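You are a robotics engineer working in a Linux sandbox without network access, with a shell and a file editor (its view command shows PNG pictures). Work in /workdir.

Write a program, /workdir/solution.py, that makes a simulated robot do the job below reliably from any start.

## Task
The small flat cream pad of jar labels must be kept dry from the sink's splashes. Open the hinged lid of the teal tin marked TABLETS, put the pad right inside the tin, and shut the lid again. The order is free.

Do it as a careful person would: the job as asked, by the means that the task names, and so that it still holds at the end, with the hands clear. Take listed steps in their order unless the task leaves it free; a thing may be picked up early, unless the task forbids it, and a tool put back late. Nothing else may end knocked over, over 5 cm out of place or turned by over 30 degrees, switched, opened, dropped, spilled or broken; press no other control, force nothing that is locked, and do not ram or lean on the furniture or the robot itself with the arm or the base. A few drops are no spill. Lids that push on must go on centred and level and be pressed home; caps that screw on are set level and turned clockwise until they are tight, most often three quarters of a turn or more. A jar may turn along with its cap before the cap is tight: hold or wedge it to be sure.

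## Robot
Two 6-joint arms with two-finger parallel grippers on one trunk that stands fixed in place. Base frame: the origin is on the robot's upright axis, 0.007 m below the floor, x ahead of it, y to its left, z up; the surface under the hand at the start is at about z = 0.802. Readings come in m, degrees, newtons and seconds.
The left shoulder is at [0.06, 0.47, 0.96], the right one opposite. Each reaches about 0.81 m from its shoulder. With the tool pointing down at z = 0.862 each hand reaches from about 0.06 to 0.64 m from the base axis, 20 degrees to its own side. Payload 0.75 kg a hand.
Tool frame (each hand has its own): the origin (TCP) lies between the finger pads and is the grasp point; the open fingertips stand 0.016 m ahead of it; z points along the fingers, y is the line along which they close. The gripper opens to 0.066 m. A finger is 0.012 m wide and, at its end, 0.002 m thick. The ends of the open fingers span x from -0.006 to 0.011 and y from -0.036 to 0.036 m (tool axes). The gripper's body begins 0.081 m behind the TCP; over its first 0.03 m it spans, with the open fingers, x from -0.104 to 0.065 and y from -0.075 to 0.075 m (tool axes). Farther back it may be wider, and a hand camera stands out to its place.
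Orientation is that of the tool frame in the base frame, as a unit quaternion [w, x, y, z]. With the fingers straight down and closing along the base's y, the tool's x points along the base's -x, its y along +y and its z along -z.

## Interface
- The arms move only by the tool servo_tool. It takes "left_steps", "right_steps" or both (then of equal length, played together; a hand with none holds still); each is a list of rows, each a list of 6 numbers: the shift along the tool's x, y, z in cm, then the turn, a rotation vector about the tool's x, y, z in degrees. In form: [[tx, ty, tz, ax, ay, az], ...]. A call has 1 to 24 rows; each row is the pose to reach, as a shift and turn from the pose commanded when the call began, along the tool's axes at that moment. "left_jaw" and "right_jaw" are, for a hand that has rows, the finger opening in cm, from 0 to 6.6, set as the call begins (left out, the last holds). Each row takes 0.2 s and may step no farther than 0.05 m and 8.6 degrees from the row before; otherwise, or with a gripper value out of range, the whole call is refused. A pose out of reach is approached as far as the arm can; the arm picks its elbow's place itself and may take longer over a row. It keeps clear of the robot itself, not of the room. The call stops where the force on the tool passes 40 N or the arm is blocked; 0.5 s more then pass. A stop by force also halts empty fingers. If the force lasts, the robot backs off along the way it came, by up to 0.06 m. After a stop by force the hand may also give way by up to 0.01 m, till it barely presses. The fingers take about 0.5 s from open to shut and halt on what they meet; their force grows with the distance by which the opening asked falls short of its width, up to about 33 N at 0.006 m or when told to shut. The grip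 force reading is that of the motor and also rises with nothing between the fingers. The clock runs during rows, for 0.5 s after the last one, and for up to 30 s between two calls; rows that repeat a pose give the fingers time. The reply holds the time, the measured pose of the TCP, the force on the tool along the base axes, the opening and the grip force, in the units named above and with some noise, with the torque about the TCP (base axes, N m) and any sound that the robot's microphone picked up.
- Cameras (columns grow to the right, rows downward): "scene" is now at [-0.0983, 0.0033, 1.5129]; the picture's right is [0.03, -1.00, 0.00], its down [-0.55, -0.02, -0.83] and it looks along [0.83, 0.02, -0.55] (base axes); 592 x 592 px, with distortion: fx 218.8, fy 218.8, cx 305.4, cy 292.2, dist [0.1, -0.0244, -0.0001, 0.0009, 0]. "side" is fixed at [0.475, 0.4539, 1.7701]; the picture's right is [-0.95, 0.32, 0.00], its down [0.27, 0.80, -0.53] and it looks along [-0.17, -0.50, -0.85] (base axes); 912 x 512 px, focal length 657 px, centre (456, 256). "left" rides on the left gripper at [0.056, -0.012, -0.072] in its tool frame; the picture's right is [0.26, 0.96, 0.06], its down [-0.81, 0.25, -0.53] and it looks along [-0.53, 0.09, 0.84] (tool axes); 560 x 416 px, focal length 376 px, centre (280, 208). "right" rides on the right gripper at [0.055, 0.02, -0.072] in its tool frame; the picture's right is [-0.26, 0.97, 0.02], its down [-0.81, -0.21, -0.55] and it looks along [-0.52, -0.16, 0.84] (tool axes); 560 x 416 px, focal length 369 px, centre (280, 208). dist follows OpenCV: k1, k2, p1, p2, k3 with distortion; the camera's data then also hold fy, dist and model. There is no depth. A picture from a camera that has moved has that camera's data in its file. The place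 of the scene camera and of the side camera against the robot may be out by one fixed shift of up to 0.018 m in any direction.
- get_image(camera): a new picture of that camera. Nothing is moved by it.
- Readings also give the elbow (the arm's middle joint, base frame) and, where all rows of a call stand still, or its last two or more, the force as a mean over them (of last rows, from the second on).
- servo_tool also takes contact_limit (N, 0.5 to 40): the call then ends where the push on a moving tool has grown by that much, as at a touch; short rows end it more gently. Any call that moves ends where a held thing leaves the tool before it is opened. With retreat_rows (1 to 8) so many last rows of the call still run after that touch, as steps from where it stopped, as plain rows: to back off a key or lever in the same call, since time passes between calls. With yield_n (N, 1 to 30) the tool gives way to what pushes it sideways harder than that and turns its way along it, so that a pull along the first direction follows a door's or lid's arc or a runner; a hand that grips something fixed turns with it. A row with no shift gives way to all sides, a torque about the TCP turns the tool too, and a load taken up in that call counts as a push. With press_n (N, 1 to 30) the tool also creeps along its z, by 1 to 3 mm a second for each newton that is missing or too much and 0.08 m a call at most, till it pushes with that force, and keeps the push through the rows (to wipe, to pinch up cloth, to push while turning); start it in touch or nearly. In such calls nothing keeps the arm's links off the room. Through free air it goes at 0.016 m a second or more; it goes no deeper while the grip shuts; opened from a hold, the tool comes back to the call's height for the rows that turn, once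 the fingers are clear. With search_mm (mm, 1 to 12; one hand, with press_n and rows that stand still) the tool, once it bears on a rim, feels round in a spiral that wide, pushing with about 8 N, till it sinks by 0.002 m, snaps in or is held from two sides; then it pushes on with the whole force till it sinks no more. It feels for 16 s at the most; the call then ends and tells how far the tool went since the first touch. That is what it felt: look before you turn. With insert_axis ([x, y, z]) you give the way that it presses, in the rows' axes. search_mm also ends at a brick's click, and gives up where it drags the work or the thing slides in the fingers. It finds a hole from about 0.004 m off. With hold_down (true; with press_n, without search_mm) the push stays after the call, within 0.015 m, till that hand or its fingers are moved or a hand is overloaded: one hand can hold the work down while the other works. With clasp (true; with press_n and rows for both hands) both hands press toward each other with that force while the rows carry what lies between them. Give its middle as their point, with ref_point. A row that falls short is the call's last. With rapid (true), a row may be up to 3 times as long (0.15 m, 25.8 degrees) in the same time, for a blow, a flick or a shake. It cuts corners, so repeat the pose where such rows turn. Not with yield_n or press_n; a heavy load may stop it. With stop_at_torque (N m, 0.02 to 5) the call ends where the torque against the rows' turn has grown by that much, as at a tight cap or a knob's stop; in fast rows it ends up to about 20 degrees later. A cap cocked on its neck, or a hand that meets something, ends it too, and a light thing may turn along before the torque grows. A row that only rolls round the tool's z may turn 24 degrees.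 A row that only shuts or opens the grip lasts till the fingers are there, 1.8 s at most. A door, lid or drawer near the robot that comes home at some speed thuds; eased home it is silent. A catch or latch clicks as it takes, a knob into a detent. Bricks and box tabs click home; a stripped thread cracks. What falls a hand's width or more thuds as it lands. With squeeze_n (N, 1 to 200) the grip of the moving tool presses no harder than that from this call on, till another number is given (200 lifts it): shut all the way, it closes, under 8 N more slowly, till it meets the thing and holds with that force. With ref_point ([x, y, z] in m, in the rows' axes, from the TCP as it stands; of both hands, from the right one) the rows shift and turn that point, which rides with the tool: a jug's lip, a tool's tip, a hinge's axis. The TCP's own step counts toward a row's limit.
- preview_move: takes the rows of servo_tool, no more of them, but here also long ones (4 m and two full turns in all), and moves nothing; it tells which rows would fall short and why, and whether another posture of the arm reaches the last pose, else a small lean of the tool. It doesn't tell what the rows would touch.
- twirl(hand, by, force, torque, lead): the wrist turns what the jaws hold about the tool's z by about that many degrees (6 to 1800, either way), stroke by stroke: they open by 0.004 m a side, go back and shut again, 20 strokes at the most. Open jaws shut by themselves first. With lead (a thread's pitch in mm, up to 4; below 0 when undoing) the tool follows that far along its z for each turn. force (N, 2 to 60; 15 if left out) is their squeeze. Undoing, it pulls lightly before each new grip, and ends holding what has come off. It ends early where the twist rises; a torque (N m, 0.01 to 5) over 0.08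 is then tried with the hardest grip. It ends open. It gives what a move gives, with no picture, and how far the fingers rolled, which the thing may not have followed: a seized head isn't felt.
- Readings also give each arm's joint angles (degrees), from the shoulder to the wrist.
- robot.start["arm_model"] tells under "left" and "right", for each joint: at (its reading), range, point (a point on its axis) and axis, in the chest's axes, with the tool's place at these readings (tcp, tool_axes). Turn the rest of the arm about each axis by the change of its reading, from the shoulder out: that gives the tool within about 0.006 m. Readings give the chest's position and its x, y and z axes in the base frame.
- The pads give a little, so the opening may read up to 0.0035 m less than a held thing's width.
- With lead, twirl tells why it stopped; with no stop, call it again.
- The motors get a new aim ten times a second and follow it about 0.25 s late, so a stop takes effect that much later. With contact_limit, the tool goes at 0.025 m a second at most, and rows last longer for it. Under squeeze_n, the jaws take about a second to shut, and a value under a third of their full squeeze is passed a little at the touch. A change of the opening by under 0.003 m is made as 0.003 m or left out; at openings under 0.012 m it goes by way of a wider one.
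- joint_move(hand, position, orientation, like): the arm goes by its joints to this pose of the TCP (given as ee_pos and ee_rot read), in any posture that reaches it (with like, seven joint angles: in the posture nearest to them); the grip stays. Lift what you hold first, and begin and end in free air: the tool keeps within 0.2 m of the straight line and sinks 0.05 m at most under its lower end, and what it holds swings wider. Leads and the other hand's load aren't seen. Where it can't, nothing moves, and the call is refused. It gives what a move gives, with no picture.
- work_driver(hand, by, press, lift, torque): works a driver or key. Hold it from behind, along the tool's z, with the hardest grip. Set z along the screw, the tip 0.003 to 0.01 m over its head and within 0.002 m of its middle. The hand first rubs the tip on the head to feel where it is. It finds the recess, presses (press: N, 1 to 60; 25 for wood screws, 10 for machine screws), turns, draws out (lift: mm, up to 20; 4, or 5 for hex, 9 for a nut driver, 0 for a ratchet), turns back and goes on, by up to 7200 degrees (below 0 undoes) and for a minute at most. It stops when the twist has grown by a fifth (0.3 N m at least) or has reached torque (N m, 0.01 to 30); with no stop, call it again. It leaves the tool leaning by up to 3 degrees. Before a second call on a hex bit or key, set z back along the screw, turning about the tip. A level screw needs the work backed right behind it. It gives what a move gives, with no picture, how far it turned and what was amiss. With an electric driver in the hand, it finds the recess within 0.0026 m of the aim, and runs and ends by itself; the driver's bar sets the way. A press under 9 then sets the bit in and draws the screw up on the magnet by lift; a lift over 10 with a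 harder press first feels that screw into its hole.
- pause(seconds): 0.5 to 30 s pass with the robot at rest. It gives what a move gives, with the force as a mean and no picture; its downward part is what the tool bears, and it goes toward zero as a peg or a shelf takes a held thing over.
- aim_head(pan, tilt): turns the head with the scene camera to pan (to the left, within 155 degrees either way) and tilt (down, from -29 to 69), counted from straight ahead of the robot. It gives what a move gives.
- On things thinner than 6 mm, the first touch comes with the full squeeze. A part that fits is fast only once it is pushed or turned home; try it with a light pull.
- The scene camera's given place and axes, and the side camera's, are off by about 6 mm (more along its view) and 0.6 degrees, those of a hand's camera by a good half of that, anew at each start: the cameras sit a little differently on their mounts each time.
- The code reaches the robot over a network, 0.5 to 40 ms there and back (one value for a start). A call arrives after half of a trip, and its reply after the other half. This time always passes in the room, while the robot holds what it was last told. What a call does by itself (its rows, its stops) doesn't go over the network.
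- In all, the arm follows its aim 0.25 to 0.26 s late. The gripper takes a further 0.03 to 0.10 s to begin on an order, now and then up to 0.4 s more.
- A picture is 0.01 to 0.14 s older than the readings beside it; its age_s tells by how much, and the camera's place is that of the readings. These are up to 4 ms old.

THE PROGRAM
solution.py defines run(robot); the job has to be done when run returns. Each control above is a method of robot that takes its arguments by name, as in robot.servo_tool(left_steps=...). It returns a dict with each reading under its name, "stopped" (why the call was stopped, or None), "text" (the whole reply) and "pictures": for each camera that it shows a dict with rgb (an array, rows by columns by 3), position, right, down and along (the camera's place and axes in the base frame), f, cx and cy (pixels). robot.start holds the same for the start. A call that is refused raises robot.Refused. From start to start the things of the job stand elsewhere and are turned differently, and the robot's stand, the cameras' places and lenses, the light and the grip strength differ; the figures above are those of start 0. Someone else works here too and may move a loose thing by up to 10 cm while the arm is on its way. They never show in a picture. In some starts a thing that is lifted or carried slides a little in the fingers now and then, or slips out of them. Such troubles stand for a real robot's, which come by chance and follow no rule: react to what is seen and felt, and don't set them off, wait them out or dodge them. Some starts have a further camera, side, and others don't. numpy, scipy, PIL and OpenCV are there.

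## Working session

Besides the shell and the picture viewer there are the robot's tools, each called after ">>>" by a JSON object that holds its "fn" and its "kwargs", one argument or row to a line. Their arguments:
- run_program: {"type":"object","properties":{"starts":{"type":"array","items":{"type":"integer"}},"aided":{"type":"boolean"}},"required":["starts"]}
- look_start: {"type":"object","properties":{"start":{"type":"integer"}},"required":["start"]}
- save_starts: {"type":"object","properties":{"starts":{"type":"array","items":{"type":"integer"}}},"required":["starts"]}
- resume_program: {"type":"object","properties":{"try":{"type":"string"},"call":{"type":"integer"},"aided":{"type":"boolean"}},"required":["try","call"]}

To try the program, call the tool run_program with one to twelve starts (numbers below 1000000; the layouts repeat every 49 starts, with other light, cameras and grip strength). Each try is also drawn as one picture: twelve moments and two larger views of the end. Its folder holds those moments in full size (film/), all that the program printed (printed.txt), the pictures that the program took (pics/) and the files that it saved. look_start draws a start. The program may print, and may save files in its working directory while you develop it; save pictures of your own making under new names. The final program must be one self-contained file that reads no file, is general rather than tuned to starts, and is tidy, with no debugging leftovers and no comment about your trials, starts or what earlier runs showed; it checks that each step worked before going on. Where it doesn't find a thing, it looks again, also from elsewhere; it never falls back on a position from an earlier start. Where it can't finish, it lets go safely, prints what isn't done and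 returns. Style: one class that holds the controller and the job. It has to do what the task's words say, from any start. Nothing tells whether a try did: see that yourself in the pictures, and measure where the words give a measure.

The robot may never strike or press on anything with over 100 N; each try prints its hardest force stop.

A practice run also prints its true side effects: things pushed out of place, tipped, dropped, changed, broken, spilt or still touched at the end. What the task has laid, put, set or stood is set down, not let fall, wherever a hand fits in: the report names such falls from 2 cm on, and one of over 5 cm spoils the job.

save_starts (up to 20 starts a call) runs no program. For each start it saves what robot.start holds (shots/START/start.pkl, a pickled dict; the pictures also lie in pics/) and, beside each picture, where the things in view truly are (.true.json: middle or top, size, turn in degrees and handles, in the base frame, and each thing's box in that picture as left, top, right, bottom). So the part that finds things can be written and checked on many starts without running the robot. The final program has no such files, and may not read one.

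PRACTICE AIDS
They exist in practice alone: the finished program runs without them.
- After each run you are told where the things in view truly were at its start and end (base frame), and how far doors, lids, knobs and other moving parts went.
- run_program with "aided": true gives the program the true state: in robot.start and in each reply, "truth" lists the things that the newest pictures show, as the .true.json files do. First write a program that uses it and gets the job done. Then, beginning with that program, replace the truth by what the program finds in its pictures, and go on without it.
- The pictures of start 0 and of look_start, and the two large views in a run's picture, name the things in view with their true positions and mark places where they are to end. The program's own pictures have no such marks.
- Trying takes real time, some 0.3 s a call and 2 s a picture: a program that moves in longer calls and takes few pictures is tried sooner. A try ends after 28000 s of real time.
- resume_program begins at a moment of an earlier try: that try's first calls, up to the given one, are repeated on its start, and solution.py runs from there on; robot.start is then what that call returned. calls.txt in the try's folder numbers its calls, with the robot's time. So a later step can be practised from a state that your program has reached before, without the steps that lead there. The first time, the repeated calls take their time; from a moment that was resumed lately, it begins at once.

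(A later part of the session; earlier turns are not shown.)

```bash
cd /workdir && cat src/b_arm.py src/d_plan.py; sed -n 18,36p src/e_lid.py
```

```text
class LabelsIntoTin:
    """The arms' controller, the estimate of the scene and the job."""

    def __init__(self, robot):
        self.robot = robot
        self.reading = robot.start
        self.random = np.random.default_rng(0)
        self.seen = set()
        self.tin_place = None
        self.front_votes = 0
        self.stiff = self.released = self.pad_inside = self.shut = False
        self.dbg = {}  # DEV
        self.pushing = {}

        self.x = np.zeros(UNKNOWNS)
        spread = np.full(UNKNOWNS, 0.01)
        for hand in HANDS:
            spread[OFFSETS[hand]] = np.array([1.2, 1.2, 1.5, 2, 2, 3.5]) * DEG
            spread[MOUNT[hand]] = [0.004] * 3 + [0.35 * DEG] * 3
        spread[MOUNT["scene"]] = [0.008] * 3 + [0.6 * DEG] * 3
        self.x[COUNTER] = 0.91
        self.P = np.diag(spread ** 2)

        self.bracket = {hand: np.linalg.inv(self.read_tool(hand))
                        @ self.camera_frame(robot.start["pictures"][hand]) for hand in HANDS}
        self.lead = {hand: np.zeros(6) for hand in HANDS}
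        self.friction = {hand: np.ones(6) for hand in HANDS}
        self.friction_doubt = {hand: np.tile(np.diag([DEG ** 2, 0.1]), (6, 1, 1)) for hand in HANDS}
        self.command = {hand: self.read_joints(hand) - self.dead_band(self.read_joints(hand))[0]
                        for hand in HANDS}

    # ---------------------------------------------------------------- arms

    def read_tool(self, hand):
        """The tool's frame as the motors read it."""
        angles = np.delete(self.reading[f"{hand}_joint angles"], 2) * DEG
        angles[[0, 3, 5]] *= -SIDE[hand]
        tool = forward(hand, angles + [0, ARM_CRANK, -ARM_CRANK, 0, 0, 0])
        tool[:3, 3] = self.reading[f"{hand}_ee_pos"]
        return tool

    def read_joints(self, hand):
        return inverse(hand, self.read_tool(hand))

    def joints(self, hand):
        """Where the joints truly are, as far as the cameras have shown."""
        return self.read_joints(hand) + self.x[OFFSETS[hand]]

    def tool(self, hand):
        return forward(hand, self.joints(hand))

    def jaw(self, hand):
        return self.reading[f"{hand}_gripper_width"]

    @staticmethod
    def dead_band(q):
        """How far each joint sags off its command, and half the play that friction leaves it."""
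        reach = UPPER_ARM * np.sin(q[1]) + FOREARM * np.sin(q[1] + q[2])
        return (np.array([0, 4.8 * (reach - 0.22), 0, 0, 0, 0]) * DEG,
                np.array([0.15, 0.2 + 2.1 * reach, 0.45, 0.3, 0.12, 0.12]) * DEG)

    def learn_friction(self, hand, travel):
        """Correct each joint's believed command and friction by where a free move ended."""
        q = self.read_joints(hand)
        sag, play = self.dead_band(q)
        lag = play * self.lead[hand]
        surprise = q - (self.command[hand] + sag - self.friction[hand] * lag)
        change = np.zeros((6, 2))
        for j, doubt in enumerate(self.friction_doubt[hand]):
            doubt[0, 0] += DEG ** 2 * (0.002 + min(travel, 0.5))
            slope = np.array([1, -lag[j]])
            noise = 0.07 * DEG + 2 * play[j] * (abs(self.lead[hand][j]) < 1)
            gain = doubt @ slope / (slope @ doubt @ slope + noise ** 2)
            change[j] = gain * surprise[j]
            doubt -= np.outer(gain, slope @ doubt)
        self.command[hand] = self.command[hand] + change[:, 0]
        self.friction[hand] = np.clip(self.friction[hand] + change[:, 1], 0.3, 2)

    def lose_command(self, hand):
        """After the robot has changed its command by itself, take the measured pose for it."""
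        self.command[hand] = self.read_joints(hand)
        self.lead[hand] = np.zeros(6)
        self.friction_doubt[hand][:, 0, 0] += (3 * DEG) ** 2
        self.pushing.pop(hand, None)

    def aim(self, hand):
        """Where a move begins: at the arm's pose or, while it pushes, at its last goal."""
        return self.pushing.get(hand, self.read_joints(hand)) + self.x[OFFSETS[hand]]

    def commands(self, hand, path, moving):
        """The commands that make up for the joints' sag, and for their friction if they are to move."""
        path = path - self.x[OFFSETS[hand]]
        commands = [self.command[hand]]
        for before, q in zip(path, path[1:]):
            self.lead[hand] = moving * np.clip(self.lead[hand] + (q - before) / (0.04 * DEG), -1, 1)
            sag, play = self.dead_band(q)
            commands.append(q - sag + self.friction[hand] * play * self.lead[hand])
        return commands

    def drive(self, goals, step=0.035, free=True, steady=None, **options):
        """Move each hand named in goals through its true joint angles. False if the move was stopped."""
        starts = {hand: self.tool(hand) for hand in goals}
        path = subdivide(np.stack([[self.aim(hand), *goals[hand]] for hand in goals], 1),
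                         step, min(6 * DEG, 250 * DEG * step))
        commands = np.stack([self.commands(hand, path[:, i], hand != steady) for i, hand in enumerate(goals)], 1)
        done = self.send(list(goals), subdivide(commands, 0.048, 8.3 * DEG)[1:], **options)

        for hand, start in starts.items():
            moved, turned = distance(start, self.tool(hand))
            travel = moved + 0.2 * turned
            self.loosen(OFFSETS[hand], JOINT_DRIFT * np.sqrt(min(travel + 0.01, 0.5)))
            self.pushing.pop(hand, None)
            if done and free:
                self.learn_friction(hand, travel)
            elif done:
                self.pushing[hand] = goals[hand][-1] - self.x[OFFSETS[hand]]
        return done

    def send(self, hands, commands, jaws=None, **options):
        """Play joint commands (rows by hands) through servo_tool."""
        options.update({f"{hand}_jaw": round(100 * jaw, 2) for hand, jaw in (jaws or {}).items()})
        for first in range(0, len(commands), 24):
            for hand, chunk in zip(hands, np.swapaxes(commands[first:first + 24], 0, 1)):
                steps = np.linalg.inv(forward(hand, self.command[hand])) @ forward(hand, chunk)
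                turns = Rotation.from_matrix(steps[:, :3, :3]).as_rotvec(degrees=True)
                options[f"{hand}_steps"] = np.c_[100 * steps[:, :3, 3], turns].tolist()
                self.command[hand] = chunk[-1]
            self.reading = self.robot.servo_tool(**options)
            if self.reading["stopped"]:
                for hand in hands:
                    self.lose_command(hand)
                return False
        return True

    def grip(self, hand, jaw, rows=3, **options):
        """Set the fingers' opening with the arm at rest."""
        self.send([hand], np.tile(self.command[hand], (rows, 1, 1)), {hand: jaw}, **options)

    def straight(self, hand, goal):
        """The joint path that takes the tool straight to a frame."""
        start = forward(hand, self.aim(hand))
        count = int(distance(start, goal)[0] / 0.02) + 1
        tools = forward(hand, np.linspace(self.aim(hand), inverse(hand, goal), count + 1)[1:])
        tools[:, :3, 3] = np.linspace(start[:3, 3], goal[:3, 3], count + 1)[1:]
        return inverse(hand, tools)

    def line(self, hand, goal, step=0.01, **options):
        return self.drive({hand: self.straight(hand, goal)}, step, **options)

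    def withdraw(self, goals):
        """Move tools straight off what they touch, also if that sets off a stop."""
        for _ in range(3):
            paths = {hand: self.straight(hand, goal) for hand, goal in goals.items()}
            rows = min(map(len, paths.values()))
            if self.drive({hand: path[-rows:] for hand, path in paths.items()}, 0.01):
                return
        raise Trouble("an arm is held up")

    def settle(self, hand, goal, tolerance=0.001):
        """Correct the tool's pose until it is on the goal; gives the distance left."""
        for _ in range(4):
            moved, turned = distance(self.tool(hand), goal)
            if moved < tolerance and turned < 10 * tolerance or not self.line(hand, goal):
                break
        return distance(self.tool(hand), goal)[0]


    # ---------------------------------------------------------------- planning

    def room(self):
        """The counter, the sink, the space left to the tap, the fryer, its two handles and the trunk."""
        return [block(self.frame("fryer"), *bounds) for bounds in ROOM] + [block(np.eye(4), *TRUNK)]

    def loose_pad(self):
        """The pad, unless it is in the tin."""
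        return [] if self.pad_inside else [block(self.frame("pad"), PAD_CORNERS.min(0), PAD_CORNERS.max(0))]

    def tin_body(self):
        return [block(self.frame("tin"), BODY_CORNERS.min(0), BODY_CORNERS.max(0))]

    def tin_walls(self):
        x, y = TIN_DEPTH / 2, TIN_WIDTH / 2
        return [block(self.frame("tin") @ turn(2, angle), low, (x, y, TIN_HEIGHT))
                for angle in (0, np.pi) for low in ((x - TIN_WALL, -y, 0), (-x, y - TIN_WALL, 0))]

    def tin_lid(self, angle):
        """The lid and its tab at an angle."""
        return [block(self.lid_frame(angle), part.min(0), part.max(0)) for part in (LID_CORNERS, TAB_CORNERS)]

    def tin(self):
        return self.tin_body() + self.tin_lid(self.x[LID])

    def open_tin(self):
        return self.tin_walls() + self.tin_lid(self.x[LID])

    def space(self, hand, q, jaw, boxes, other=None):
        """How far an arm keeps from the room, the given boxes and the other arm."""
        balls = arm_balls(hand, q, jaw)
        others = arm_balls(OTHER[hand], home(OTHER[hand]) if other is None else other, JAW_OPEN)
        return np.minimum(clearance(balls, self.room() + boxes), apart(balls, others) - 0.015)

    def margin(self, hand, q, jaw, boxes, other=None, wanted=0.01):
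        """What the worst of some poses (trials by poses) lacks of the wanted space or of the joints' range."""
        margin = 0.1 * ease(q).min(1) - 0.1 * (np.abs(np.diff(q, axis=1)) > np.pi / 2).any((1, 2))
        usable = margin > 0
        space = self.space(hand, q[usable], jaw, boxes, other)
        lack = np.minimum(space - wanted, 0) + 3 * np.clip(space - 0.002, -0.005, 0)
        margin[usable] = np.minimum(margin[usable] - 0.008, 0) + lack.min(1) + 0.2 * lack.mean(1)
        margin[~usable] -= 0.07
        return margin

    @staticmethod
    def comfort(q):
        """A small bonus for a bent elbow and wrist, where the arm is stiffer and feels better."""
        return 0.005 * (np.minimum(q[..., 2] - 75 * DEG, 0) + 2 * np.minimum(q[..., 4] - 30 * DEG, 0)).min(1)

    def best(self, rate, low, high, count=1500, enough=np.inf):
        """The best rating in a range of parameters, and those parameters, by differential evolution."""
        trials = self.random.uniform(low, high, (count, len(low)))
        scores = np.concatenate([rate(batch) for batch in np.array_split(trials, count // 100)])
        for size in np.linspace(count / 30 + 20, 20, 7 * len(low)).astype(int):
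            order = np.argsort(-scores)[:size]
            trials, scores = trials[order], scores[order]
            if scores[0] > enough or scores[0] - scores[-1] < 1e-4:
                break
            leader, a, b = (trials[self.random.integers(top, size=size)] for top in (size // 6, size, size))
            step = self.random.uniform(0.4, 0.9, (size, 1)) * (leader - trials + a - b)
            children = (trials + step * (self.random.random(step.shape) < 0.85)).clip(low, high)
            rated = rate(children)
            trials, scores = np.where((rated > scores)[:, None], children, trials), np.maximum(rated, scores)
        return scores.max(), trials[scores.argmax()]

    def choose(self, plan, task):
        """The hand that has the better plan for a task, and that plan; a hand that is out already is preferred."""
        plans = {hand: plan(hand) for hand in HANDS}
        hand = max(HANDS, key=lambda hand: plans[hand][0] - 0.0015 * self.parked(hand))
        self.note(task, hand, [round(1e3 * float(p[0])) for p in plans.values()], plans[hand][1:])  # DEV
        if plans[hand][0] < -0.025:
            raise Trouble(f"no hand can {task}")
        return hand, *plans[hand][1:]

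    def parked(self, hand):
        return np.abs(self.joints(hand) - home(hand)).max() < 8 * DEG

    def park(self, hand):
        if not self.parked(hand):
            self.travel(hand, home(hand), 0.035)

    def route(self, hand, start, goal, wanted):
        """A short joint path that keeps clear of everything, by the wanted space where its ends allow it."""
        def space(q):
            return self.space(hand, q, self.jaw(hand), self.tin() + self.loose_pad(), self.joints(OTHER[hand]))

        def paths(p):
            path = start + (goal - start) * np.c_[0 * p[:, 0], p[:, :2], 0 * p[:, 0] + 1][..., None]
            path[:, 1:3, :3] += p[:, 2:].reshape(-1, 2, 3)
            path[:, 1:3] = path[:, 1:3].clip(JOINT_LOW, JOINT_HIGH)
            return path

        def poses(path):
            return np.concatenate([np.linspace(path[:, i], path[:, i + 1], count, False, axis=1)
                                   for i, count in enumerate((7, 14, 7))], 1)

        def rate(p):
            q = poses(paths(p))
            tips = forward(hand, q)[..., :3, 3]
            way = np.linalg.norm(tips[:, :, None] - forward(hand, ends)[:, :3, 3], axis=-1)
            lack = (space(q) - np.minimum((at_ends + 0.2 * way).min(-1), wanted)).clip(None, 0)
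            detour = np.linalg.norm(np.diff(tips, axis=1), axis=-1).sum(1) - way[:, 0, 1]
            return lack.min(1) + lack.mean(1) - 0.02 * detour

        ends = np.array([start, goal])
        at_ends, p = space(ends), np.r_[0.25, 0.75, np.zeros(6)]
        if rate(p[None])[0] < -0.003:
            p = self.best(rate, [0, 0.7] + [-0.4] * 6, [0.3, 1] + [0.4] * 6, 120, -0.003)[1]
        path = paths(p[None])
        if space(poses(path)).min() < min(0.004, at_ends.min() - 0.003):
            raise Trouble(f"the {hand} arm found no free way")
        return path[0, 1:]

    def travel(self, hand, goal, wanted=0.025):
        """Take an arm through free air to joint angles."""
        if not self.drive({hand: self.route(hand, self.joints(hand), goal, wanted)}):
            raise Trouble(f"the {hand} arm was stopped on its way")

    def viewpoint(self, hand, thing, near):
        """Joint angles near the given ones at which the hand's camera sees all of a thing."""
        corners = np.vstack(self.parts(thing, None, self.x)[:2])
        middle = (corners.min(0) + corners.max(0)) / 2
        reach = 0.16 + np.linalg.norm(corners - middle, axis=1).max()
        screens = self.room()[3:] + self.open_tin()

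        def joints(p):
            eyes = shift(*middle) @ pointing(*p.T[:3]) @ shift(z=-reach * p[:, 3]) @ turn(0, -10 * DEG)
            return inverse(hand, eyes @ np.linalg.inv(self.bracket[hand]))[:, None], eyes[:, None, :3, 3]

        def rate(p):
            q, eyes = joints(p)
            score = self.margin(hand, q, JAW_OPEN, self.tin(), self.joints(OTHER[hand]), 0.05)
            if thing == "pad":
                rays = np.linspace(corners, eyes, 30, axis=2)
                score -= 0.05 * (clearance((rays, 0.003), screens) < 0).mean(1)
            elif self.front_votes < 1:
                score += 0.03 * np.abs(np.cos(p[:, 0] - placing(self.frame("tin"))[2]) * np.sin(p[:, 1]))
            return score - 0.004 * np.linalg.norm(q[:, 0] - near, axis=1) - 0.01 * p[:, 3]

        steep = (0, 0.7) if thing == "pad" else (0.4, 1.05)
        p = self.best(rate, [-np.pi, steep[0], -np.pi, 1], [np.pi, steep[1], np.pi, 1.6], 600)[1]
        return joints(p[None])[0][0, 0].clip(JOINT_LOW, JOINT_HIGH)
        return counter @ shift(x, y) @ turn(2, yaw)

    @staticmethod
    def clamping(hand, tin, p):
        """Tools whose lower finger touches a wall of the tin, its outward normal, and the tip's distance from it."""
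        face, along, heading, tilt, flip, roll = columns(p)
        depth, width = np.where(face % 2, TIN_WIDTH, TIN_DEPTH), np.where(face % 2, TIN_DEPTH, TIN_WIDTH)
        wall = (tin @ turn(2, (face + 1 - SIDE[hand]) * np.pi / 2)
                @ shift(depth / 2, SIDE[hand] * along * width, CLAMP_HEIGHT))
        tip = (pointing(SIDE[hand] * heading - placing(wall)[2], tilt, flip * np.pi / 2 + roll)
               @ shift(*-FINGER[0].mean(0) * [1, 0, 1]))
        x, _, z = columns(carry(tip, mirrored(FINGER_BALLS[:42, :3], -flip)))
        nearest = np.where(z < TIN_HEIGHT + LID_THICKNESS - CLAMP_HEIGHT, x, 1).min(-1)
        return wall @ shift(-nearest) @ tip @ shift(y=flip * JAW_OPEN / 2), wall[..., :3, 0], -nearest

    def plan_drag(self, goal):
        """A rating, each hand's way to touch the tin, and the share of the way that they can go so."""
        tins = self.way(goal)
        faces = [face for face in range(4) if (tins[0] @ turn(2, face * np.pi / 2))[1, 0] > 0.2]
```

```bash
cd /workdir && cat src/f_pad.py src/g_job.py
```

```text
    # ---------------------------------------------------------------- the pad

    @staticmethod
    def grasping(p):
        """Tools, in the pad's frame, that take it across its width."""
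        flip, tilt, along = columns(p[..., :3])
        return shift(along) @ standing(pointing(0, tilt, np.pi * (flip > 0)))

    @staticmethod
    def above(tool, way):
        """Tools drawn back from the pad: first upward, then also along their fingers."""
        back = 0.55 * np.maximum(way - 0.01, 0)
        return shift(z=way - back) @ tool @ shift(z=-back)

    def laying(self, p):
        """Frames of the pad just above the tablets."""
        x, y, yaw, pitch, roll, hover = columns(p[..., 3:])
        pad = turn(2, yaw) @ turn(1, pitch) @ turn(0, roll)
        height = np.maximum(0.002 - lowest(carry(pad, PAD_CORNERS))[..., 2], 0.013 * hover)
        return self.frame("tin") @ shift(x, y, TABLETS_TOP + height) @ pad

    def carrying(self, hand, p):
        """Tools that carry the pad in a straight line, just high enough to pass the tin's rim."""
        ends = []
        for pad in (self.frame("pad"), self.laying(p)):
            lift = self.x[COUNTER] + CARRYING_HEIGHT - lowest(carry(pad, PAD_CORNERS))[..., 2]
            ends.append(shift(z=np.maximum(lift, 0.01)) @ pad @ self.grasping(p))
        tools = forward(hand, np.linspace(*inverse(hand, np.array(ends)), 7, axis=-2))
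        tools[..., :3, 3] = np.linspace(*ends, 7, axis=-3)[..., :3, 3]
        underside = lowest(carry(tools @ np.linalg.inv(self.grasping(p[..., None, :])), PAD_CORNERS))[..., 2]
        return shift(z=np.maximum(self.x[COUNTER] + CARRYING_HEIGHT - underside, 0)) @ tools

    def plan_transfer(self, hand, lid):
        """A grasp and a place in the tin."""
        def rate(p):
            grasp, place, way = self.grasping(p[:, None]), self.laying(p[:, None]), self.carrying(hand, p)
            tools = [self.above(self.frame("pad") @ grasp, np.array([0.05, 0.01])), way,
                     shift(z=np.array([0.02, 0])) @ place @ grasp]
            q = inverse(hand, np.concatenate(tools, 1))
            pads = carry(way @ np.linalg.inv(grasp), PAD_BALLS[:, :3]), PAD_BALLS[:, 3]
            free = clearance(pads, self.tin_lid(lid) + self.room()[3:6]).min(1)
            corners = np.abs(carry(np.linalg.inv(self.frame("tin")) @ place, PAD_CORNERS))[..., :2]
            inside = ([TIN_DEPTH / 2, TIN_WIDTH / 2] - corners).min((1, 2, 3)) - TIN_WALL
            fall = place[:, 0, 2, 3] - self.x[COUNTER] - TABLETS_TOP
            return (self.margin(hand, q, JAW_OPEN, self.tin_walls() + self.tin_lid(lid), wanted=0.008)
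                    + 0.5 * self.comfort(q) + 2 * np.minimum(free - 0.008, 0)
                    + np.minimum(inside - 0.008, 0) + 0.1 * np.minimum(inside - 0.016, 0)
                    - 0.1 * fall + 2 * np.minimum(0.016 - fall, 0) - 0.002 * p[:, 1] ** 4 - 6 * p[:, 2] ** 2)

        return self.best(rate, -TRANSFER_RANGE, TRANSFER_RANGE, 4000)

    def check_grip(self, hand):
        if abs(self.jaw(hand) - PAD_SIZE[1]) > 0.004:
            raise Trouble("the pad isn't between the fingers")

    def pick(self, hand, p):
        """Grip the pad where it lies."""
        def tool(way):
            return self.above(self.frame("pad") @ self.grasping(p), way)

        self.inspect(hand, "pad", inverse(hand, tool(0)))
        self.travel(hand, inverse(hand, tool(0.05)))
        self.look(hand, "pad")
        self.line(hand, tool(0.014))
        self.look(hand, "pad")
        self.settle(hand, tool(0.009), 0.0015)
        self.line(hand, tool(-0.005 if self.x[POISE][0] > PAD_SIZE[2] else -0.002), 0.005, free=False)
        self.probe('down', {hand: tool(0)})  # DEV
        self.grip(hand, 0, 6, squeeze_n=SQUEEZE)

    def bring(self, hand, p):
        """Carry the gripped pad down into the tin, or back to where it lay if something is in the way."""
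        start, goal, way = self.tool(hand), self.laying(p) @ self.grasping(p), self.carrying(hand, p)
        self.check_grip(hand)
        done = (self.line(hand, way[0], 0.02) and self.drive({hand: inverse(hand, way[1:])}, 0.025)
                and self.line(hand, goal, free=False))
        self.probe('lay', {hand: goal})  # DEV
        self.check_grip(hand)
        if not done or distance(self.tool(hand), goal)[0] > 0.016:
            for tool in (*way[distance(way, self.tool(hand))[0].argmin()::-1], start):
                self.withdraw({hand: tool})
            raise Trouble("something is in the pad's way")

    def transfer(self):
        """Put the pad into the open tin."""
        hand, p = self.choose(lambda hand: self.plan_transfer(hand, self.x[LID]), "put the pad into the tin")
        self.park(OTHER[hand])
        self.inspect(hand, "tin", inverse(hand, self.laying(p) @ self.grasping(p)))
        self.pick(hand, p)
        try:
            self.bring(hand, p)
        finally:
            self.grip(hand, JAW_LOOSE, 2, squeeze_n=200)
            self.withdraw({hand: shift(z=0.045) @ self.tool(hand)})
            self.grip(hand, JAW_OPEN, 1)
        self.suppose("pad", self.laying(np.r_[p[:6], 0, 0, 0]))
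        self.inspect(hand, "tin")
        self.inspect(hand, "pad")
        self.check_pad()
        if not self.pad_inside:
            raise Trouble("the pad isn't right inside the tin")

    def check_pad(self):
        """With both just seen, tell whether all of the pad is in the open tin and under its rim."""
        corners = carry(np.linalg.inv(self.frame("tin")) @ self.frame("pad"), PAD_CORNERS)
        self.pad_inside = self.lid_up() and bool((np.abs(corners) < BODY_CORNERS.max(0) + [0.002, 0.002, 0]).all())
        self.note('inside', self.pad_inside, np.round(np.abs(corners).max(0) * 1000))  # DEV

    def sliding(self, p, goal):
        """Tools whose half-open fingertips stand on the pad as it slides to a frame."""
        along, across, heading, tilt = columns(p[..., None, :])
        x, y = columns(PAD_SIZE[:2] / 2 - 0.009 - JAW_SLIDING / 2 * np.abs(turn(2, heading)[..., :2, 1]))
        pads = shift(*np.linspace(0, (goal - self.frame("pad"))[:2, 3], 6).T) @ self.frame("pad")
        return pads @ shift(along * x, across * y, PAD_SIZE[2]) @ standing(pointing(heading, tilt))

    def open_spot(self):
        """The frame that the pad can best be slid to: off the tin, the fryer and the counter's edges."""
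        pad = np.linalg.inv(self.frame("fryer")) @ self.frame("pad")
        spots = grid(range(-200, -139, 20), range(-160, 121, 20), (0,), 0)[:, :2]
        x, y = columns(np.linspace(pad[:2, 3], spots, 7)[1:])
        pads = self.frame("fryer") @ shift(x, y) @ turn(2, placing(pad)[2])
        free = clearance((carry(pads, PAD_BALLS[:, :3]), PAD_BALLS[:, 3]), self.tin_body())
        score = 30 * free.min(0, initial=0) + 3 * np.minimum(free[-1], 0.07) - np.abs(spots - PAD_SPOT).sum(1)
        return pads[-1, score.argmax()]

    def plan_slide(self, hand, goal):
        def rate(p):
            tools = self.sliding(p, goal)[:, [0, *range(6), 5]]
            q = inverse(hand, self.above(tools, np.array([0.04] + [0] * 6 + [0.04])))
            return (self.margin(hand, q, JAW_SLIDING, self.tin(), wanted=0.005) + 0.3 * self.comfort(q)
                    - 0.001 * (p[:, :2] ** 2).sum(1) - 0.01 * p[:, 3] ** 4)

        return self.best(rate, [-1, -1, -np.pi, -0.65], [1, 1, np.pi, 0.75], 800)

    def slide(self):
        """Slide the pad into the open with two fingertips on its top."""
        def tools():
            return self.sliding(p, goal)

        goal = self.open_spot()
        hand, p = self.choose(lambda hand: self.plan_slide(hand, goal), "slide the pad")
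        self.park(OTHER[hand])
        self.inspect(hand, "pad", inverse(hand, tools()[0]))
        self.grip(hand, JAW_SLIDING)
        self.travel(hand, inverse(hand, self.above(tools()[0], 0.04)))
        self.look(hand, "pad")
        self.settle(hand, shift(z=0.006) @ tools()[0], 0.002)
        path = [q + deflection(q, FINGERTIP * UP, -SLIDING_FORCE * UP) for q in inverse(hand, tools())]
        self.drive({hand: path[:1] * 2 + path}, 0.006, free=False)
        self.probe('slid', {hand: tools()[-1]})  # DEV
        self.suppose("pad", goal)
        for way in (0.01, 0.03):
            self.withdraw({hand: self.above(self.tool(hand), way)})
        self.grip(hand, JAW_OPEN)
        self.inspect(hand, "pad")

    def prospect(self, place, slid):
        """How good the pad's way would be with the tin at a place on the counter, and with the pad slid or not."""
        estimate = self.x.copy(), self.P.copy()
        self.suppose("tin", self.frame("fryer") @ place)
        if slid:
            self.suppose("pad", self.open_spot())
        score = max(self.plan_transfer(hand, self.widest())[0] for hand in HANDS)
        self.x, self.P = estimate
        return score

    def working_spot(self):
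        """Where on the counter the tin is nearest to the middle between the arms and still clear of the pad."""
        spots = shift(TURNING_SPOT[0], np.linspace(TURNING_SPOT[1], -0.07, 9))
        tins = self.frame("fryer") @ spots
        usable = (tins[:, 1, 3] < 0.02) & (distance(tins, self.frame("pad"))[0] > 0.16)
        return spots[usable[1:].cumprod().sum()]

    def arrange(self):
        """If the pad has no good way into the tin, turn the tin towards it, slide it into the open, or both."""
        here = np.linalg.inv(self.frame("fryer")) @ self.frame("tin")
        places = sorted(self.working_spot() @ turn(2, FACINGS), key=lambda place: distance(place, here)[1])
        options, scores = list(product([here] + places, (False, True))), []
        for effort, option in enumerate(options):
            scores.append(self.prospect(*option) - 0.001 * effort)
            if max(scores) > -0.01 - 0.0015 * effort:
                break
        place, slid = options[np.argmax(scores)]
        self.note('arrange', [round(1e3 * s) for s in scores], round(placing(place)[2] / DEG), slid)  # DEV
        self.move_tin(place)
        if slid:
            self.slide()

    # ---------------------------------------------------------------- the job

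    def prepare(self):
        """Learn how the hands' cameras sit from the fingers in their pictures, and clear the head's view."""
        for hand in HANDS:
            picture = self.robot.start["pictures"][hand]
            self.observe("fingers", dict(picture, camera=hand, joints=self.read_joints(hand), jaw=self.jaw(hand)), 0.4)
            self.line(hand, forward(hand, home(hand)), 0.035)

    def survey(self):
        """Find the things with the head's camera, then look at them more closely."""
        things = ["fryer", "tin"] + ["pad"] * (not self.pad_inside)
        for pan, tilt in ((5, 45), (25, 35), (-15, 55)):
            self.robot.aim_head(pan=pan, tilt=tilt)
            view = self.take("scene")
            while things and self.locate(things[0], view):
                things.pop(0)
            if not things:
                break
        if "fryer" not in self.seen:
            raise Trouble("the counter wasn't found")
        self.seek("tin")
        if not self.pad_inside:
            self.seek("pad")
            self.check_pad()

    def seek(self, thing):
        """Look for a thing with the hands' cameras: where it was seen last, in the tin, all over the counter."""
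        places = [self.frame(thing)] * (thing in self.seen)
        if thing == "pad" and self.lid_up():
            places.append(self.frame("tin") @ shift(z=TABLETS_TOP))
        for place in places + [self.frame("fryer") @ shift(-0.15, y) for y in (0.12, -0.02, -0.16)]:
            self.suppose(thing, place)
            hand = "left" if place[1, 3] > -0.04 else "right"
            self.park(OTHER[hand])
            with suppress(Trouble):
                return self.inspect(hand, thing)
        raise Trouble(f"the {thing} wasn't found")

    def caught(self):
        """Whether the catch holds the lid; once released, the lid may rest on it at a small angle."""
        self.released = self.x[LID] > (LID_RESTING if self.released else LID_AJAR)
        return not self.released

    def unlatch(self):
        """Get the lid out of its catch. If the light tin tips instead, wedge it against the sink's rim for that."""
        if not self.stiff:
            self.stiff = True
            self.release_catch(12, 28)
            self.stiff = self.caught()
        for _ in range(2):
            if self.caught():
                self.move_tin(shift(*RIM_SPOT) @ turn(2, -np.pi / 2), 0.02, 8 * DEG)
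                self.release_catch(22, 14)
        if self.caught():
            raise Trouble("the catch holds")

    def put_back(self):
        """Return the tin to where it stood, if it has left that place."""
        if self.tin_place is not None:
            self.overlook()
            self.move_tin(self.tin_place)

    def raise_lid(self):
        if self.caught():
            raise Trouble("the lid has gone back into its catch")
        self.repeat(lambda: self.swing(self.widest()), lambda: self.x[LID] > self.widest() - 8 * DEG,
                    "the lid doesn't stay open")

    def lower_lid(self):
        self.repeat(lambda: self.swing(4 * DEG), lambda: self.x[LID] < 18 * DEG, "the lid doesn't come down")

    def carry_on(self):
        """Do what is left of the job, going by where the pad and the lid are."""
        if not self.pad_inside:
            if self.caught():
                self.unlatch()
                self.put_back()
            self.arrange()
            self.raise_lid()
            self.transfer()
        self.lower_lid()
        self.put_back()
        self.repeat(self.press_home, lambda: self.shut, "the lid doesn't go home")

    @staticmethod
    def repeat(step, worked, complaint, tries=3):
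        for _ in range(tries):
            if not worked():
                step()
        if not worked():
            raise Trouble(complaint)

    def back_off(self):
        """Take both hands away, open."""
        for hand in HANDS * 3:
            with suppress(Trouble, self.robot.Refused):
                self.park(hand)
                if self.jaw(hand) < JAW_OPEN - 0.002:
                    self.grip(hand, JAW_OPEN, squeeze_n=200)

    def work(self):
        self.prepare()
        for _ in range(12):
            try:
                self.survey()
                self.carry_on()
            except (Trouble, self.robot.Refused) as trouble:
                print(f"Trouble: {trouble}.")
                self.note('TROUBLE', trouble)  # DEV
            self.back_off()
            if self.shut:
                return
        print("Not done:", "the lid isn't shut." if self.pad_inside else "the pad isn't in the tin.")
```

```bash
cd /workdir && cat src/c_vision.py; cat mk.sh off.sh
```

```text
    # ---------------------------------------------------------------- seeing

    @staticmethod
    def camera_frame(picture):
        frame = np.eye(4)
        frame[:3] = np.transpose([picture[key] for key in ("right", "down", "along", "position")])
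        return frame

    def take(self, camera):
        """A new picture, with the state of the hand that took it."""
        view = dict(self.robot.get_image(camera=camera)["pictures"][camera], camera=camera)
        if camera in HANDS:
            view.update(joints=self.read_joints(camera), jaw=self.jaw(camera))
        return view

    def view_tool(self, view, x):
        return forward(view["camera"], view["joints"] + x[OFFSETS[view["camera"]]])

    def eye(self, view, x):
        """The true frame of the camera."""
        camera = view["camera"]
        error = shift(*x[MOUNT[camera]][:3])
        error[:3, :3] = Rotation.from_rotvec(x[MOUNT[camera]][3:]).as_matrix()
        if camera in HANDS:
            return self.view_tool(view, x) @ self.bracket[camera] @ error
        return self.camera_frame(view) @ error

    def project(self, view, x, points):
        """The pixels of points, and their depths."""
        local = carry(np.linalg.inv(self.eye(view, x)), points)
        depth = np.maximum(local[:, 2:], 0.005)
        plane = local[:, :2] / depth
        if view.get("dist") is not None:
            k1, k2 = view["dist"][:2]
            r2 = np.minimum((plane ** 2).sum(1, keepdims=True), 3)
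            plane = plane * (1 + k1 * r2 + k2 * r2 ** 2)
        focal = [view["f"], view.get("fy") or view["f"]]
        return plane * focal + [view["cx"], view["cy"]], depth[:, 0]

    def frame(self, thing, x=None):
        """The frame in the middle of a thing's underside."""
        x = self.x if x is None else x
        px, py, yaw = columns(x[..., PLACE[thing]])
        frame = shift(px, py, x[..., COUNTER]) @ turn(2, yaw)
        height, pitch, roll = columns(x[..., POISE])
        return frame @ shift(z=height) @ turn(1, pitch) @ turn(0, roll) if thing == "pad" else frame

    def lid_frame(self, angle, x=None):
        return self.frame("tin", x) @ shift(*HINGE) @ turn(1, -np.asarray(angle))

    def lid_up(self):
        return bool(self.x[LID] > 60 * DEG)

    def parts(self, thing, view, x):
        """The corners of each convex part of a thing."""
        if thing == "fingers":
            return [carry(self.view_tool(view, x), part) for part in fingers(view["jaw"], 2)]
        frame = self.frame(thing, x)
        if thing == "fryer":
            return [carry(frame, COUNTER_CORNERS), carry(frame, FRYER_CORNERS)]
        if thing == "pad":
            return [carry(frame, PAD_CORNERS[4:])]
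        lid = self.lid_frame(x[..., LID], x)
        return [carry(frame, BODY_CORNERS), carry(lid, LID_CORNERS), carry(lid, TAB_CORNERS),
                carry(frame, LABEL_CORNERS), carry(lid, ROD_CORNERS)]

    def features(self, thing, view, x):
        """The parts that show: each with its kind of likeness and the parts that may cover it."""
        if thing == "pad":
            return [(0, 0, [])]
        if thing != "tin":
            return [(0, 0, [1]), (1, 0, [0])]
        eye = (np.linalg.inv(self.frame("tin", x)) @ self.eye(view, x))[:3, 3]
        features = [(0, 0, [1, 2]), (1, 0, [0, 2]), (2, 1, [])]
        if eye[0] > TIN_DEPTH / 2 + 0.15 * np.linalg.norm(eye):
            features.append((3, 2, [1, 2]))
        if eye[0] < HINGE[0] - eye[2] * max(0.15, np.sin(x[LID] - 1)) and view["camera"] in HANDS:
            features.append((4, 1, []))
        return features

    def screens(self, thing, view, x):
        """The boxes that stand between the camera and a thing."""
        fixed = [block(self.frame("fryer"), *bounds) for bounds in SCREENS]
        boxes = {"pad": fixed + self.open_tin(), "tin": fixed}
        rays = np.linspace(self.parts(thing, view, x)[0], self.eye(view, x)[:3, 3], 200)[8:].reshape(-1, 3)
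        return [box for box in boxes.get(thing, []) if gap(rays, box).min() < 0.001]

    def hidden(self, view, screens):
        """The pixels that the arms and some boxes cover."""
        mask = np.zeros(view["rgb"].shape[:2], np.uint8)
        covers = [box_corners(box) for box in screens]
        if view["camera"] in HANDS:
            covers += [carry(self.view_tool(view, self.x), part) for part in fingers(view["jaw"])]
        for corners in covers:
            pixels, depth = self.project(view, self.x, corners)
            if depth.max() > 0.01:
                cv2.fillConvexPoly(mask, cv2.convexHull(pixels.clip(-4000, 4000).astype(np.int32)), 1)
        for hand in set(HANDS) - {view["camera"]}:
            centres, radii = arm_balls(hand, self.joints(hand), self.jaw(hand))
            for pixel, depth, radius in zip(*self.project(view, self.x, centres), radii):
                if depth > radius + 0.02:
                    cv2.circle(mask, tuple(pixel.astype(int)), int(view["f"] * (radius + 0.004) / depth), 1, -1)
        return cv2.dilate(mask, np.ones((11, 11) if view["camera"] in HANDS else (3, 3))) > 0

    def likeness(self, thing, view, screens):
        """Images that step down by about one where a part of the thing ends; NaN where it is hidden."""
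        smooth = cv2.GaussianBlur(view["rgb"].astype(np.float32), (0, 0), 0.7)
        red, green, blue = columns(smooth)
        cyan = 0.6 * green + 0.4 * blue
        teal = np.clip((cyan - red) / (cyan + red + 25), -0.04, 0.2) / 0.1
        brass = np.clip((red - blue) / (red + blue + 20), -0.1, 1) / 0.25
        cream = np.log(red + 20) / 0.6
        dark = -np.log(red + green + blue + 30) / 0.5
        likeness = np.dstack({"tin": [teal, brass, cream], "pad": [cream] * 3}.get(thing, [dark] * 3))
        if thing != "fingers":
            likeness[self.hidden(view, screens)] = np.nan
        return likeness

    def outline(self, thing, view, x):
        """Points on the parts' outlines: weights of the corners, pixels, outward normals and kinds."""
        parts = self.parts(thing, view, x)
        pixels, depth = self.project(view, x, np.vstack(parts))
        first = np.cumsum([0] + [len(part) for part in parts])
        hulls = [a + cv2.convexHull(pixels[a:b].astype(np.float32), returnPoints=False).ravel()
                 for a, b in zip(first, first[1:])]
        sides = [pixels[np.roll(hull, -1)] - pixels[hull] for hull in hulls]
        lengths = [np.hypot(*side.T) + 1e-9 for side in sides]
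        outward = [side[:, ::-1] * [1, -1] / length[:, None] for side, length in zip(sides, lengths)]
        spacing = 4 if view["camera"] in HANDS or thing == "fryer" else 1.5
        found = []
        for part, kind, covers in self.features(thing, view, x):
            counts = np.minimum(lengths[part] / spacing + 0.4, 80).astype(int)
            side = np.repeat(np.arange(len(counts)), counts)
            along = np.concatenate([(np.arange(count) + 0.5) / count for count in counts])
            a, b = hulls[part][side], np.roll(hulls[part], -1)[side]
            points, normals = pixels[a] + along[:, None] * sides[part][side], outward[part][side]
            keep = np.minimum(depth[a], depth[b]) > 0.01
            if thing == "fingers":
                keep &= np.minimum(a % 8, b % 8) < 4
            for other in covers:
                beyond = (points + 0.5 * spacing * normals)[:, None] - pixels[hulls[other]]
                keep &= (beyond * outward[other]).sum(-1).max(1) > 0.3 * spacing
            share = (along * depth[a] / (along * depth[a] + (1 - along) * depth[b]))[:, None]
            weights = (1 - share) * np.eye(len(pixels))[a] + share * np.eye(len(pixels))[b]
            found.append((weights[keep], points[keep], normals[keep], np.full(keep.sum(), kind)))
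        return [np.concatenate(column) for column in zip(*found)]

    def slopes(self, thing, view, x, weights):
        """How the outline's pixels move with each unknown."""
        def pixels(state):
            return self.project(view, state, weights @ np.vstack(self.parts(thing, view, state)))[0]

        camera = view["camera"]
        used = np.r_[MOUNT[camera], OFFSETS.get(camera, slice(0, 0)), COUNTER, POISE if thing == "pad" else LID,
                     PLACE.get(thing, slice(0, 0))]
        slopes, points = np.zeros((len(weights), 2, UNKNOWNS)), pixels(x)
        for i in used:
            slopes[:, :, i] = (pixels(x + 1e-5 * np.eye(UNKNOWNS)[i]) - points) / 1e-5
        return slopes

    def coarse_match(self, likeness, points, normals, kinds, slopes, doubt):
        """The likely change of the unknowns that lays the outline best on the picture."""
        values, vectors = np.linalg.eigh(doubt)
        root = vectors * np.sqrt(values.clip(0))
        _, sizes, modes = np.linalg.svd((slopes @ root).reshape(-1, UNKNOWNS), full_matrices=False)
        basis = root @ modes[:7].T
        motion = np.float32(slopes @ basis).reshape(-1, basis.shape[1])
        blur = np.clip(sizes[0] / np.sqrt(len(points)) / 4, 0.8, 9)
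        best = np.zeros((1, basis.shape[1]), np.float32)
        for spread in (1.4, 0.6, 0.35, 0.2, 0.1):
            smooth = cv2.GaussianBlur(likeness, (0, 0), blur / 2)
            trials = best[self.random.integers(len(best), size=1000)]
            trials[20:] += spread * self.random.normal(size=trials[20:].shape)
            moved = points + (trials @ motion.T).reshape(len(trials), -1, 2)
            steps = sample(smooth, moved - blur * normals) - sample(smooth, moved + blur * normals)
            steps = np.nan_to_num(steps[:, np.arange(len(points)), kinds]).clip(-1, 1)
            best = trials[np.argsort(0.002 * (trials ** 2).sum(1) - steps.mean(1))[:6]]
            blur = max(0.8, 0.7 * blur)
        return basis @ best[0]

    @staticmethod
    def edges(colour, likeness, points, normals, kinds, reach):
        """The way along each normal to the thing's edge, and how clear that edge is."""
        way, rows = np.arange(-reach - 3, reach + 3.1, 0.5), np.arange(len(points))
        across = normals[:, None, None, ::-1] * [1, -1] * np.array([[-1], [0], [1]])
        grid = points[:, None, None] + way[:, None, None] * normals[:, None, None] + across
        colours, likes = sample(colour, grid).mean(2), sample(likeness, grid).mean(2)[rows, :, kinds]
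        contrast = np.nan_to_num(np.linalg.norm(colours[:, 8:-4] - colours[:, 4:-8], axis=-1))
        score = contrast * np.nan_to_num(likes[:, :-12] - likes[:, 12:]).clip(0, 1)
        peak = score[:, 1:-1].argmax(1) + 1
        a, b, c = (contrast[rows, peak + k] for k in (-1, 0, 1))
        fraction = np.clip(0.5 * (a - c) / np.minimum(a - 2 * b + c, -1e-6), -1, 1)
        strength = score[rows, peak]
        return way[6:-6][peak] + 0.5 * fraction, np.minimum(strength / 20, 1) * (strength > 3)

    def match(self, thing, view, prior, doubt):
        """Fit the thing's outline to a picture: the share that fits, the estimate and its doubt."""
        likeness, colour = self.likeness(thing, view, self.screens(thing, view, prior)), view["rgb"].astype(np.float32)
        if thing in ("fingers", "tin"):
            colour = 16 * np.sqrt(colour + (4 if thing == "fingers" else 20))
        x, information = prior.copy(), np.linalg.inv(doubt)
        for reach in (0, 8, 5, 3, 3) if view["camera"] in HANDS else (0, 2, 2, 1.5):
            outline = self.outline(thing, view, x)
            seen = np.isfinite(sample(likeness, outline[1])[:, 0]) if len(outline[1]) else np.zeros(0)
            if seen.sum() < 16:
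                return 0.0, prior, doubt
            weights, points, normals, kinds = (column[seen] for column in outline)
            slopes = self.slopes(thing, view, x, weights)
            places = self.pad_edges(view, x, weights, points, normals) if thing == "pad" else points[None]
            if not reach:
                few = np.arange(0, len(points), len(points) // 100 + 1)
                x += self.coarse_match(likeness, places[np.arange(len(few)) % len(places), few],
                                       normals[few], kinds[few], slopes[few], doubt)
                continue
            gaps, clarity = np.stack([self.edges(colour, likeness, at, normals, kinds, reach) for at in places], 1)
            slope = np.einsum("na,nak->nk", normals, slopes)
            scale, change = max(0.75, reach / 3), np.zeros(UNKNOWNS)
            for _ in range(5):
                miss = (gaps - slope @ change) / scale
                weight = (0.02 if thing == "fryer" else 0.15) * clarity / (1 + miss ** 2) / scale ** 2
                weight *= np.arange(len(places))[:, None] == weight.argmax(0)
                total = information + slope.T @ (weight.sum(0)[:, None] * slope)
                change = np.linalg.solve(total, slope.T @ (weight * gaps).sum(0) - information @ (x - prior))
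            x += change
        self.dbg[x.tobytes()] = (thing, view, x, points, (places + gaps[..., None] * normals).reshape(-1, 2), miss.ravel(), clarity.ravel())  # DEV
        share = ((np.abs(miss) < 1.6) * np.minimum(3 * clarity, 1)).max(0).mean()
        self.dbg[x.tobytes()] += ((x - prior) @ information @ (x - prior),)  # DEV
        if (thing == "pad" and ((x - prior) @ information @ (x - prior) > 40 or not self.pad_is_likely(view, x))
                or thing == "tin" and self.front_votes + self.front_agrees(view, x) < 0):
            share /= 2
        return share, x, np.linalg.inv(total)

    def pad_edges(self, view, x, weights, points, normals):
        """Where the pad may seem to end: at the edge of its top or, if its side is lit, at its foot."""
        foot = self.project(view, x, weights @ carry(self.frame("pad", x), PAD_CORNERS[:4]))[0]
        return np.array([points, points + normals * ((foot - points) * normals).sum(1, keepdims=True).clip(0)])

    def colours(self, thing, view, x, spots):
        """The picture's colours at spots given in a thing's frame; NaN where they are hidden."""
        image = np.float32(view["rgb"])
        image[self.hidden(view, self.screens(thing, view, x))] = np.nan
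        return sample(image, self.project(view, x, carry(self.frame(thing, x), spots[:, :3]))[0])

    def pad_is_likely(self, view, x):
        """Whether the pad's top is light and not teal. Raised and seen aslant, it may be a label or tablets."""
        eye = (np.linalg.inv(self.frame("pad", x)) @ self.eye(view, x))[:3, 3]
        if x[POISE][0] > 0.002 and eye[2] < 0.55 * np.linalg.norm(eye):
            return False
        colours = self.colours("pad", view, x, grid(range(-30, 31, 6), range(-18, 19, 6), (6,), 0))
        red, green, _ = colours[np.isfinite(colours[:, 0])].T
        return len(red) > 0 and np.mean(red > np.maximum(max(40, 0.25 * red.max()), 0.8 * green)) > 0.8

    def front_agrees(self, view, x):
        """Whether the label shows on the tin's front and not on its back: 1 or -1, and 0 if neither is in sight."""
        eye = (np.linalg.inv(self.frame("tin", x)) @ self.eye(view, x))[:3, 3]
        if abs(eye[0]) < TIN_DEPTH / 2 + 0.25 * np.linalg.norm(eye):
            return 0
        side = np.sign(eye[0])
        spots = grid([side * 500 * TIN_DEPTH], range(-50, 51, 4), (15, 21, 29), 0)
        red, green, _ = self.colours("tin", view, x, spots).T + 8
        cream = (red / green + red / 500).reshape(-1, 3).max(1)
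        return side * np.sign(np.nanmedian(cream) - 1.2) if np.isfinite(cream).sum() >= 12 else 0

    def observe(self, thing, view, needed, guesses=None):
        """Take over the best fit of a thing if enough of its outline is there; gives that share."""
        fits = []
        for guess in guesses or [(self.x, self.P)] * 3:
            fits.append(self.match(thing, view, *guess))
            if fits[-1][0] > (0.95 if guesses and thing == "tin" else 0.85):
                break
        share, x, doubt = max(fits, key=lambda fit: fit[0])
        self.note('observe', thing, view["camera"], share, x, [round(float(f[0]), 2) for f in fits])  # DEV
        if share >= needed:
            self.x, self.P = x, doubt
            self.front_votes += thing == "tin" and self.front_agrees(view, x)
        return share

    def search(self, thing, view, frame, low, high, screens=()):
        """The unknowns and their doubt with the thing where its hull fits best, within bounds in a frame.

        The bounds are those of x, y, yaw and a slope: the lid's angle, the pad's pitch or, if negative, its roll.
        """
        size = {"fryer": 0.02, "tin": 0.007, "pad": 0.005}[thing] * view["f"]
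        blur = max(1.2, size / np.linalg.norm((self.eye(view, self.x) - frame)[:3, 3]))
        likeness = cv2.GaussianBlur(self.likeness(thing, view, screens)[..., 0], (0, 0), blur / 2)
        directions = turn(2, np.arange(24) * np.pi / 12)[:, :2, 0]

        def unknowns(p):
            px, py, yaw, slope = p.T
            x = np.tile(self.x, (len(p), 1))
            x[:, PLACE[thing]] = np.transpose(placing(frame @ shift(px, py) @ turn(2, yaw)))
            if thing == "tin":
                x[:, LID] = slope
            if thing == "pad":
                tilts = np.c_[slope, -slope].clip(0)
                x[:, POISE] = np.c_[frame[2, 3] - self.x[COUNTER] + np.sin(tilts) @ PAD_SIZE[:2] / 2, tilts]
            return x

        def rate(p):
            corners = np.concatenate(self.parts(thing, view, unknowns(p))[:2], 1)
            pixels = self.project(view, self.x, corners.reshape(-1, 3))[0].reshape(len(p), -1, 2)
            hull = np.take_along_axis(pixels, (pixels @ directions.T).argmax(1)[..., None], 1)
            sides = np.roll(hull, -1, 1) - hull
            lengths = np.linalg.norm(sides, axis=-1, keepdims=True) + 1e-6
            points = hull[:, :, None] + sides[:, :, None] * np.linspace(0.1, 0.9, 5)[:, None]
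            out = blur * (sides[..., ::-1] * [1, -1] / lengths)[:, :, None]
            steps = sum(np.nan_to_num(sample(likeness, points - k * out) - sample(likeness, points + k * out))
                        .clip(-2, 2) for k in (1, 3))
            return (steps * lengths).mean(2).sum(1) / lengths.sum((1, 2))

        doubt = forgotten(self.P, PLACE[thing], [0.012, 0.012, 0.08])
        if thing == "tin":
            doubt = forgotten(doubt, LID, 0.15)
        if thing == "pad":
            doubt = forgotten(doubt, POISE, TILTED if low[3] < high[3] else FLAT)
        return unknowns(self.best(rate, low, high, 3000)[1][None])[0], doubt

    def loosen(self, index, spread):
        """Allow for a change of some unknowns."""
        index = np.r_[index]
        self.P[index, index] += np.square(spread)

    def suppose(self, thing, frame):
        """Take a thing to be at about this frame."""
        self.x[PLACE[thing]] = placing(frame)
        self.loosen(PLACE[thing], [0.004, 0.004, 3 * DEG])
        if thing == "pad":
            self.x[POISE] = frame[2, 3] - self.x[COUNTER], -np.arcsin(frame[2, 0]), np.arctan2(*frame[2, 1:3])
            self.P = forgotten(self.P, POISE, TILTED if self.x[POISE][0] > 0.002 else FLAT)

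    def guesses(self, thing, view):
        """Search a picture for a thing anew, in each way that it may stand or lie."""
        counter, tin = self.frame("fryer"), self.frame("tin")
        if thing == "fryer":
            yield from [self.search(thing, view, shift(z=self.x[COUNTER]), (0.4, -0.3, -1, 0), (0.9, 0.5, 1, 0))] * 2
        elif thing == "tin":
            yaw, swing = placing(np.linalg.inv(counter) @ tin)[2], np.pi / (2 if self.front_votes > 0 else 1)
            for low, high in ((0.35, 1.75), (0, 0.35)):
                x, doubt = self.search(thing, view, counter, (-0.28, -0.24, yaw - swing, low),
                                       (-0.05, 0.2, yaw + swing, high))
                yield x, doubt
            if self.front_votes < 1:
                yield x + np.pi * np.eye(UNKNOWNS)[PLACE[thing]][2], doubt
        else:
            yield self.search(thing, view, counter, (-0.28, -0.24, 0, 0), (-0.03, 0.2, np.pi, 0), self.tin())
            if view["camera"] not in HANDS:
                return
            if self.lid_up():
                for low, high in ((0, 0), (0, 0.9), (-0.9, 0)):
                    yield self.search(thing, view, tin @ shift(z=TABLETS_TOP), (-0.055, -0.075, -np.pi, low),
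                                      (0.055, 0.075, np.pi, high))
            for level, low, high in ((0, 0.3, 1.2), (0, -1.3, -0.3), (TIN_HEIGHT, -0.1, 0.1)):
                yield self.search(thing, view, tin @ shift(z=level), (-0.1, -0.12, -np.pi, low),
                                  (0.1, 0.12, np.pi, high))

    def locate(self, thing, view):
        """Find a thing where it was or, if that fits clearly better, elsewhere. False if it isn't found."""
        needed, anew = {"fryer": (0.4, 0.4), "tin": (0.42, 0.52), "pad": (0.62, 0.73)}[thing]
        share = thing in self.seen and self.observe(thing, view, needed)
        anew = max(anew, share + 0.12)
        if share < 0.8 and self.observe(thing, view, anew, self.guesses(thing, view)) >= anew:
            self.seen.add(thing)
            return True
        return share >= needed

    def refine(self, thing, view):
        """Refine the estimates by a picture of part of a thing. False if enough should show and doesn't fit."""
        points = self.outline(thing, view, self.x)[1]
        likeness = self.likeness(thing, view, self.screens(thing, view, self.x))
        shown = len(points) and np.isfinite(sample(likeness, points)[:, 0]).sum()
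        return shown < 60 or self.observe(thing, view, 0.45) >= 0.45

    def look(self, hand, thing):
        """Take a close look at a thing just before touching it."""
        if not self.refine(thing, self.take(hand)) and thing == "pad":
            raise Trouble("the pad isn't where it was seen")

    def inspect(self, hand, thing, near=None):
        """Look at all of a thing with a hand's camera; near are the joint angles of a move planned for it."""
        for _ in range(3):
            self.travel(hand, self.viewpoint(hand, thing, self.joints(hand) if near is None else near), 0.035)
            before, lid, view = self.frame(thing), self.x[LID], self.take(hand)
            if thing == "pad":
                self.refine("tin", view)
            if not self.locate(thing, view):
                break
            moved, turned = distance(before, self.frame(thing))
            if moved < 0.015 and abs(self.x[LID] - lid) < 15 * DEG and (turned < 8 * DEG or near is None):
                return
            if near is not None:
                break
        raise Trouble(f"the {thing} isn't where it was seen")

    def overlook(self):
        """Refine the tin's place with the head's camera, which doesn't drift as the arms' joints do."""
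        for hand in HANDS:
            self.park(hand)
        self.loosen(PLACE["tin"], [0.008, 0.008, 0])
        self.refine("tin", self.take("scene"))
#!/bin/sh
cd /workdir && cat src/[a-z]_*.py tools/dev.py $1 > solution.py && python3 -m py_compile solution.py
#!/bin/sh
cd /workdir && cat src/[a-z]_*.py tools/dev.py tools/expbase.py tools/offbase.py $1 > /tmp/t_$$.py && shift && OMP_NUM_THREADS=1 OPENBLAS_NUM_THREADS=1 python3 /tmp/t_$$.py "$@"
```

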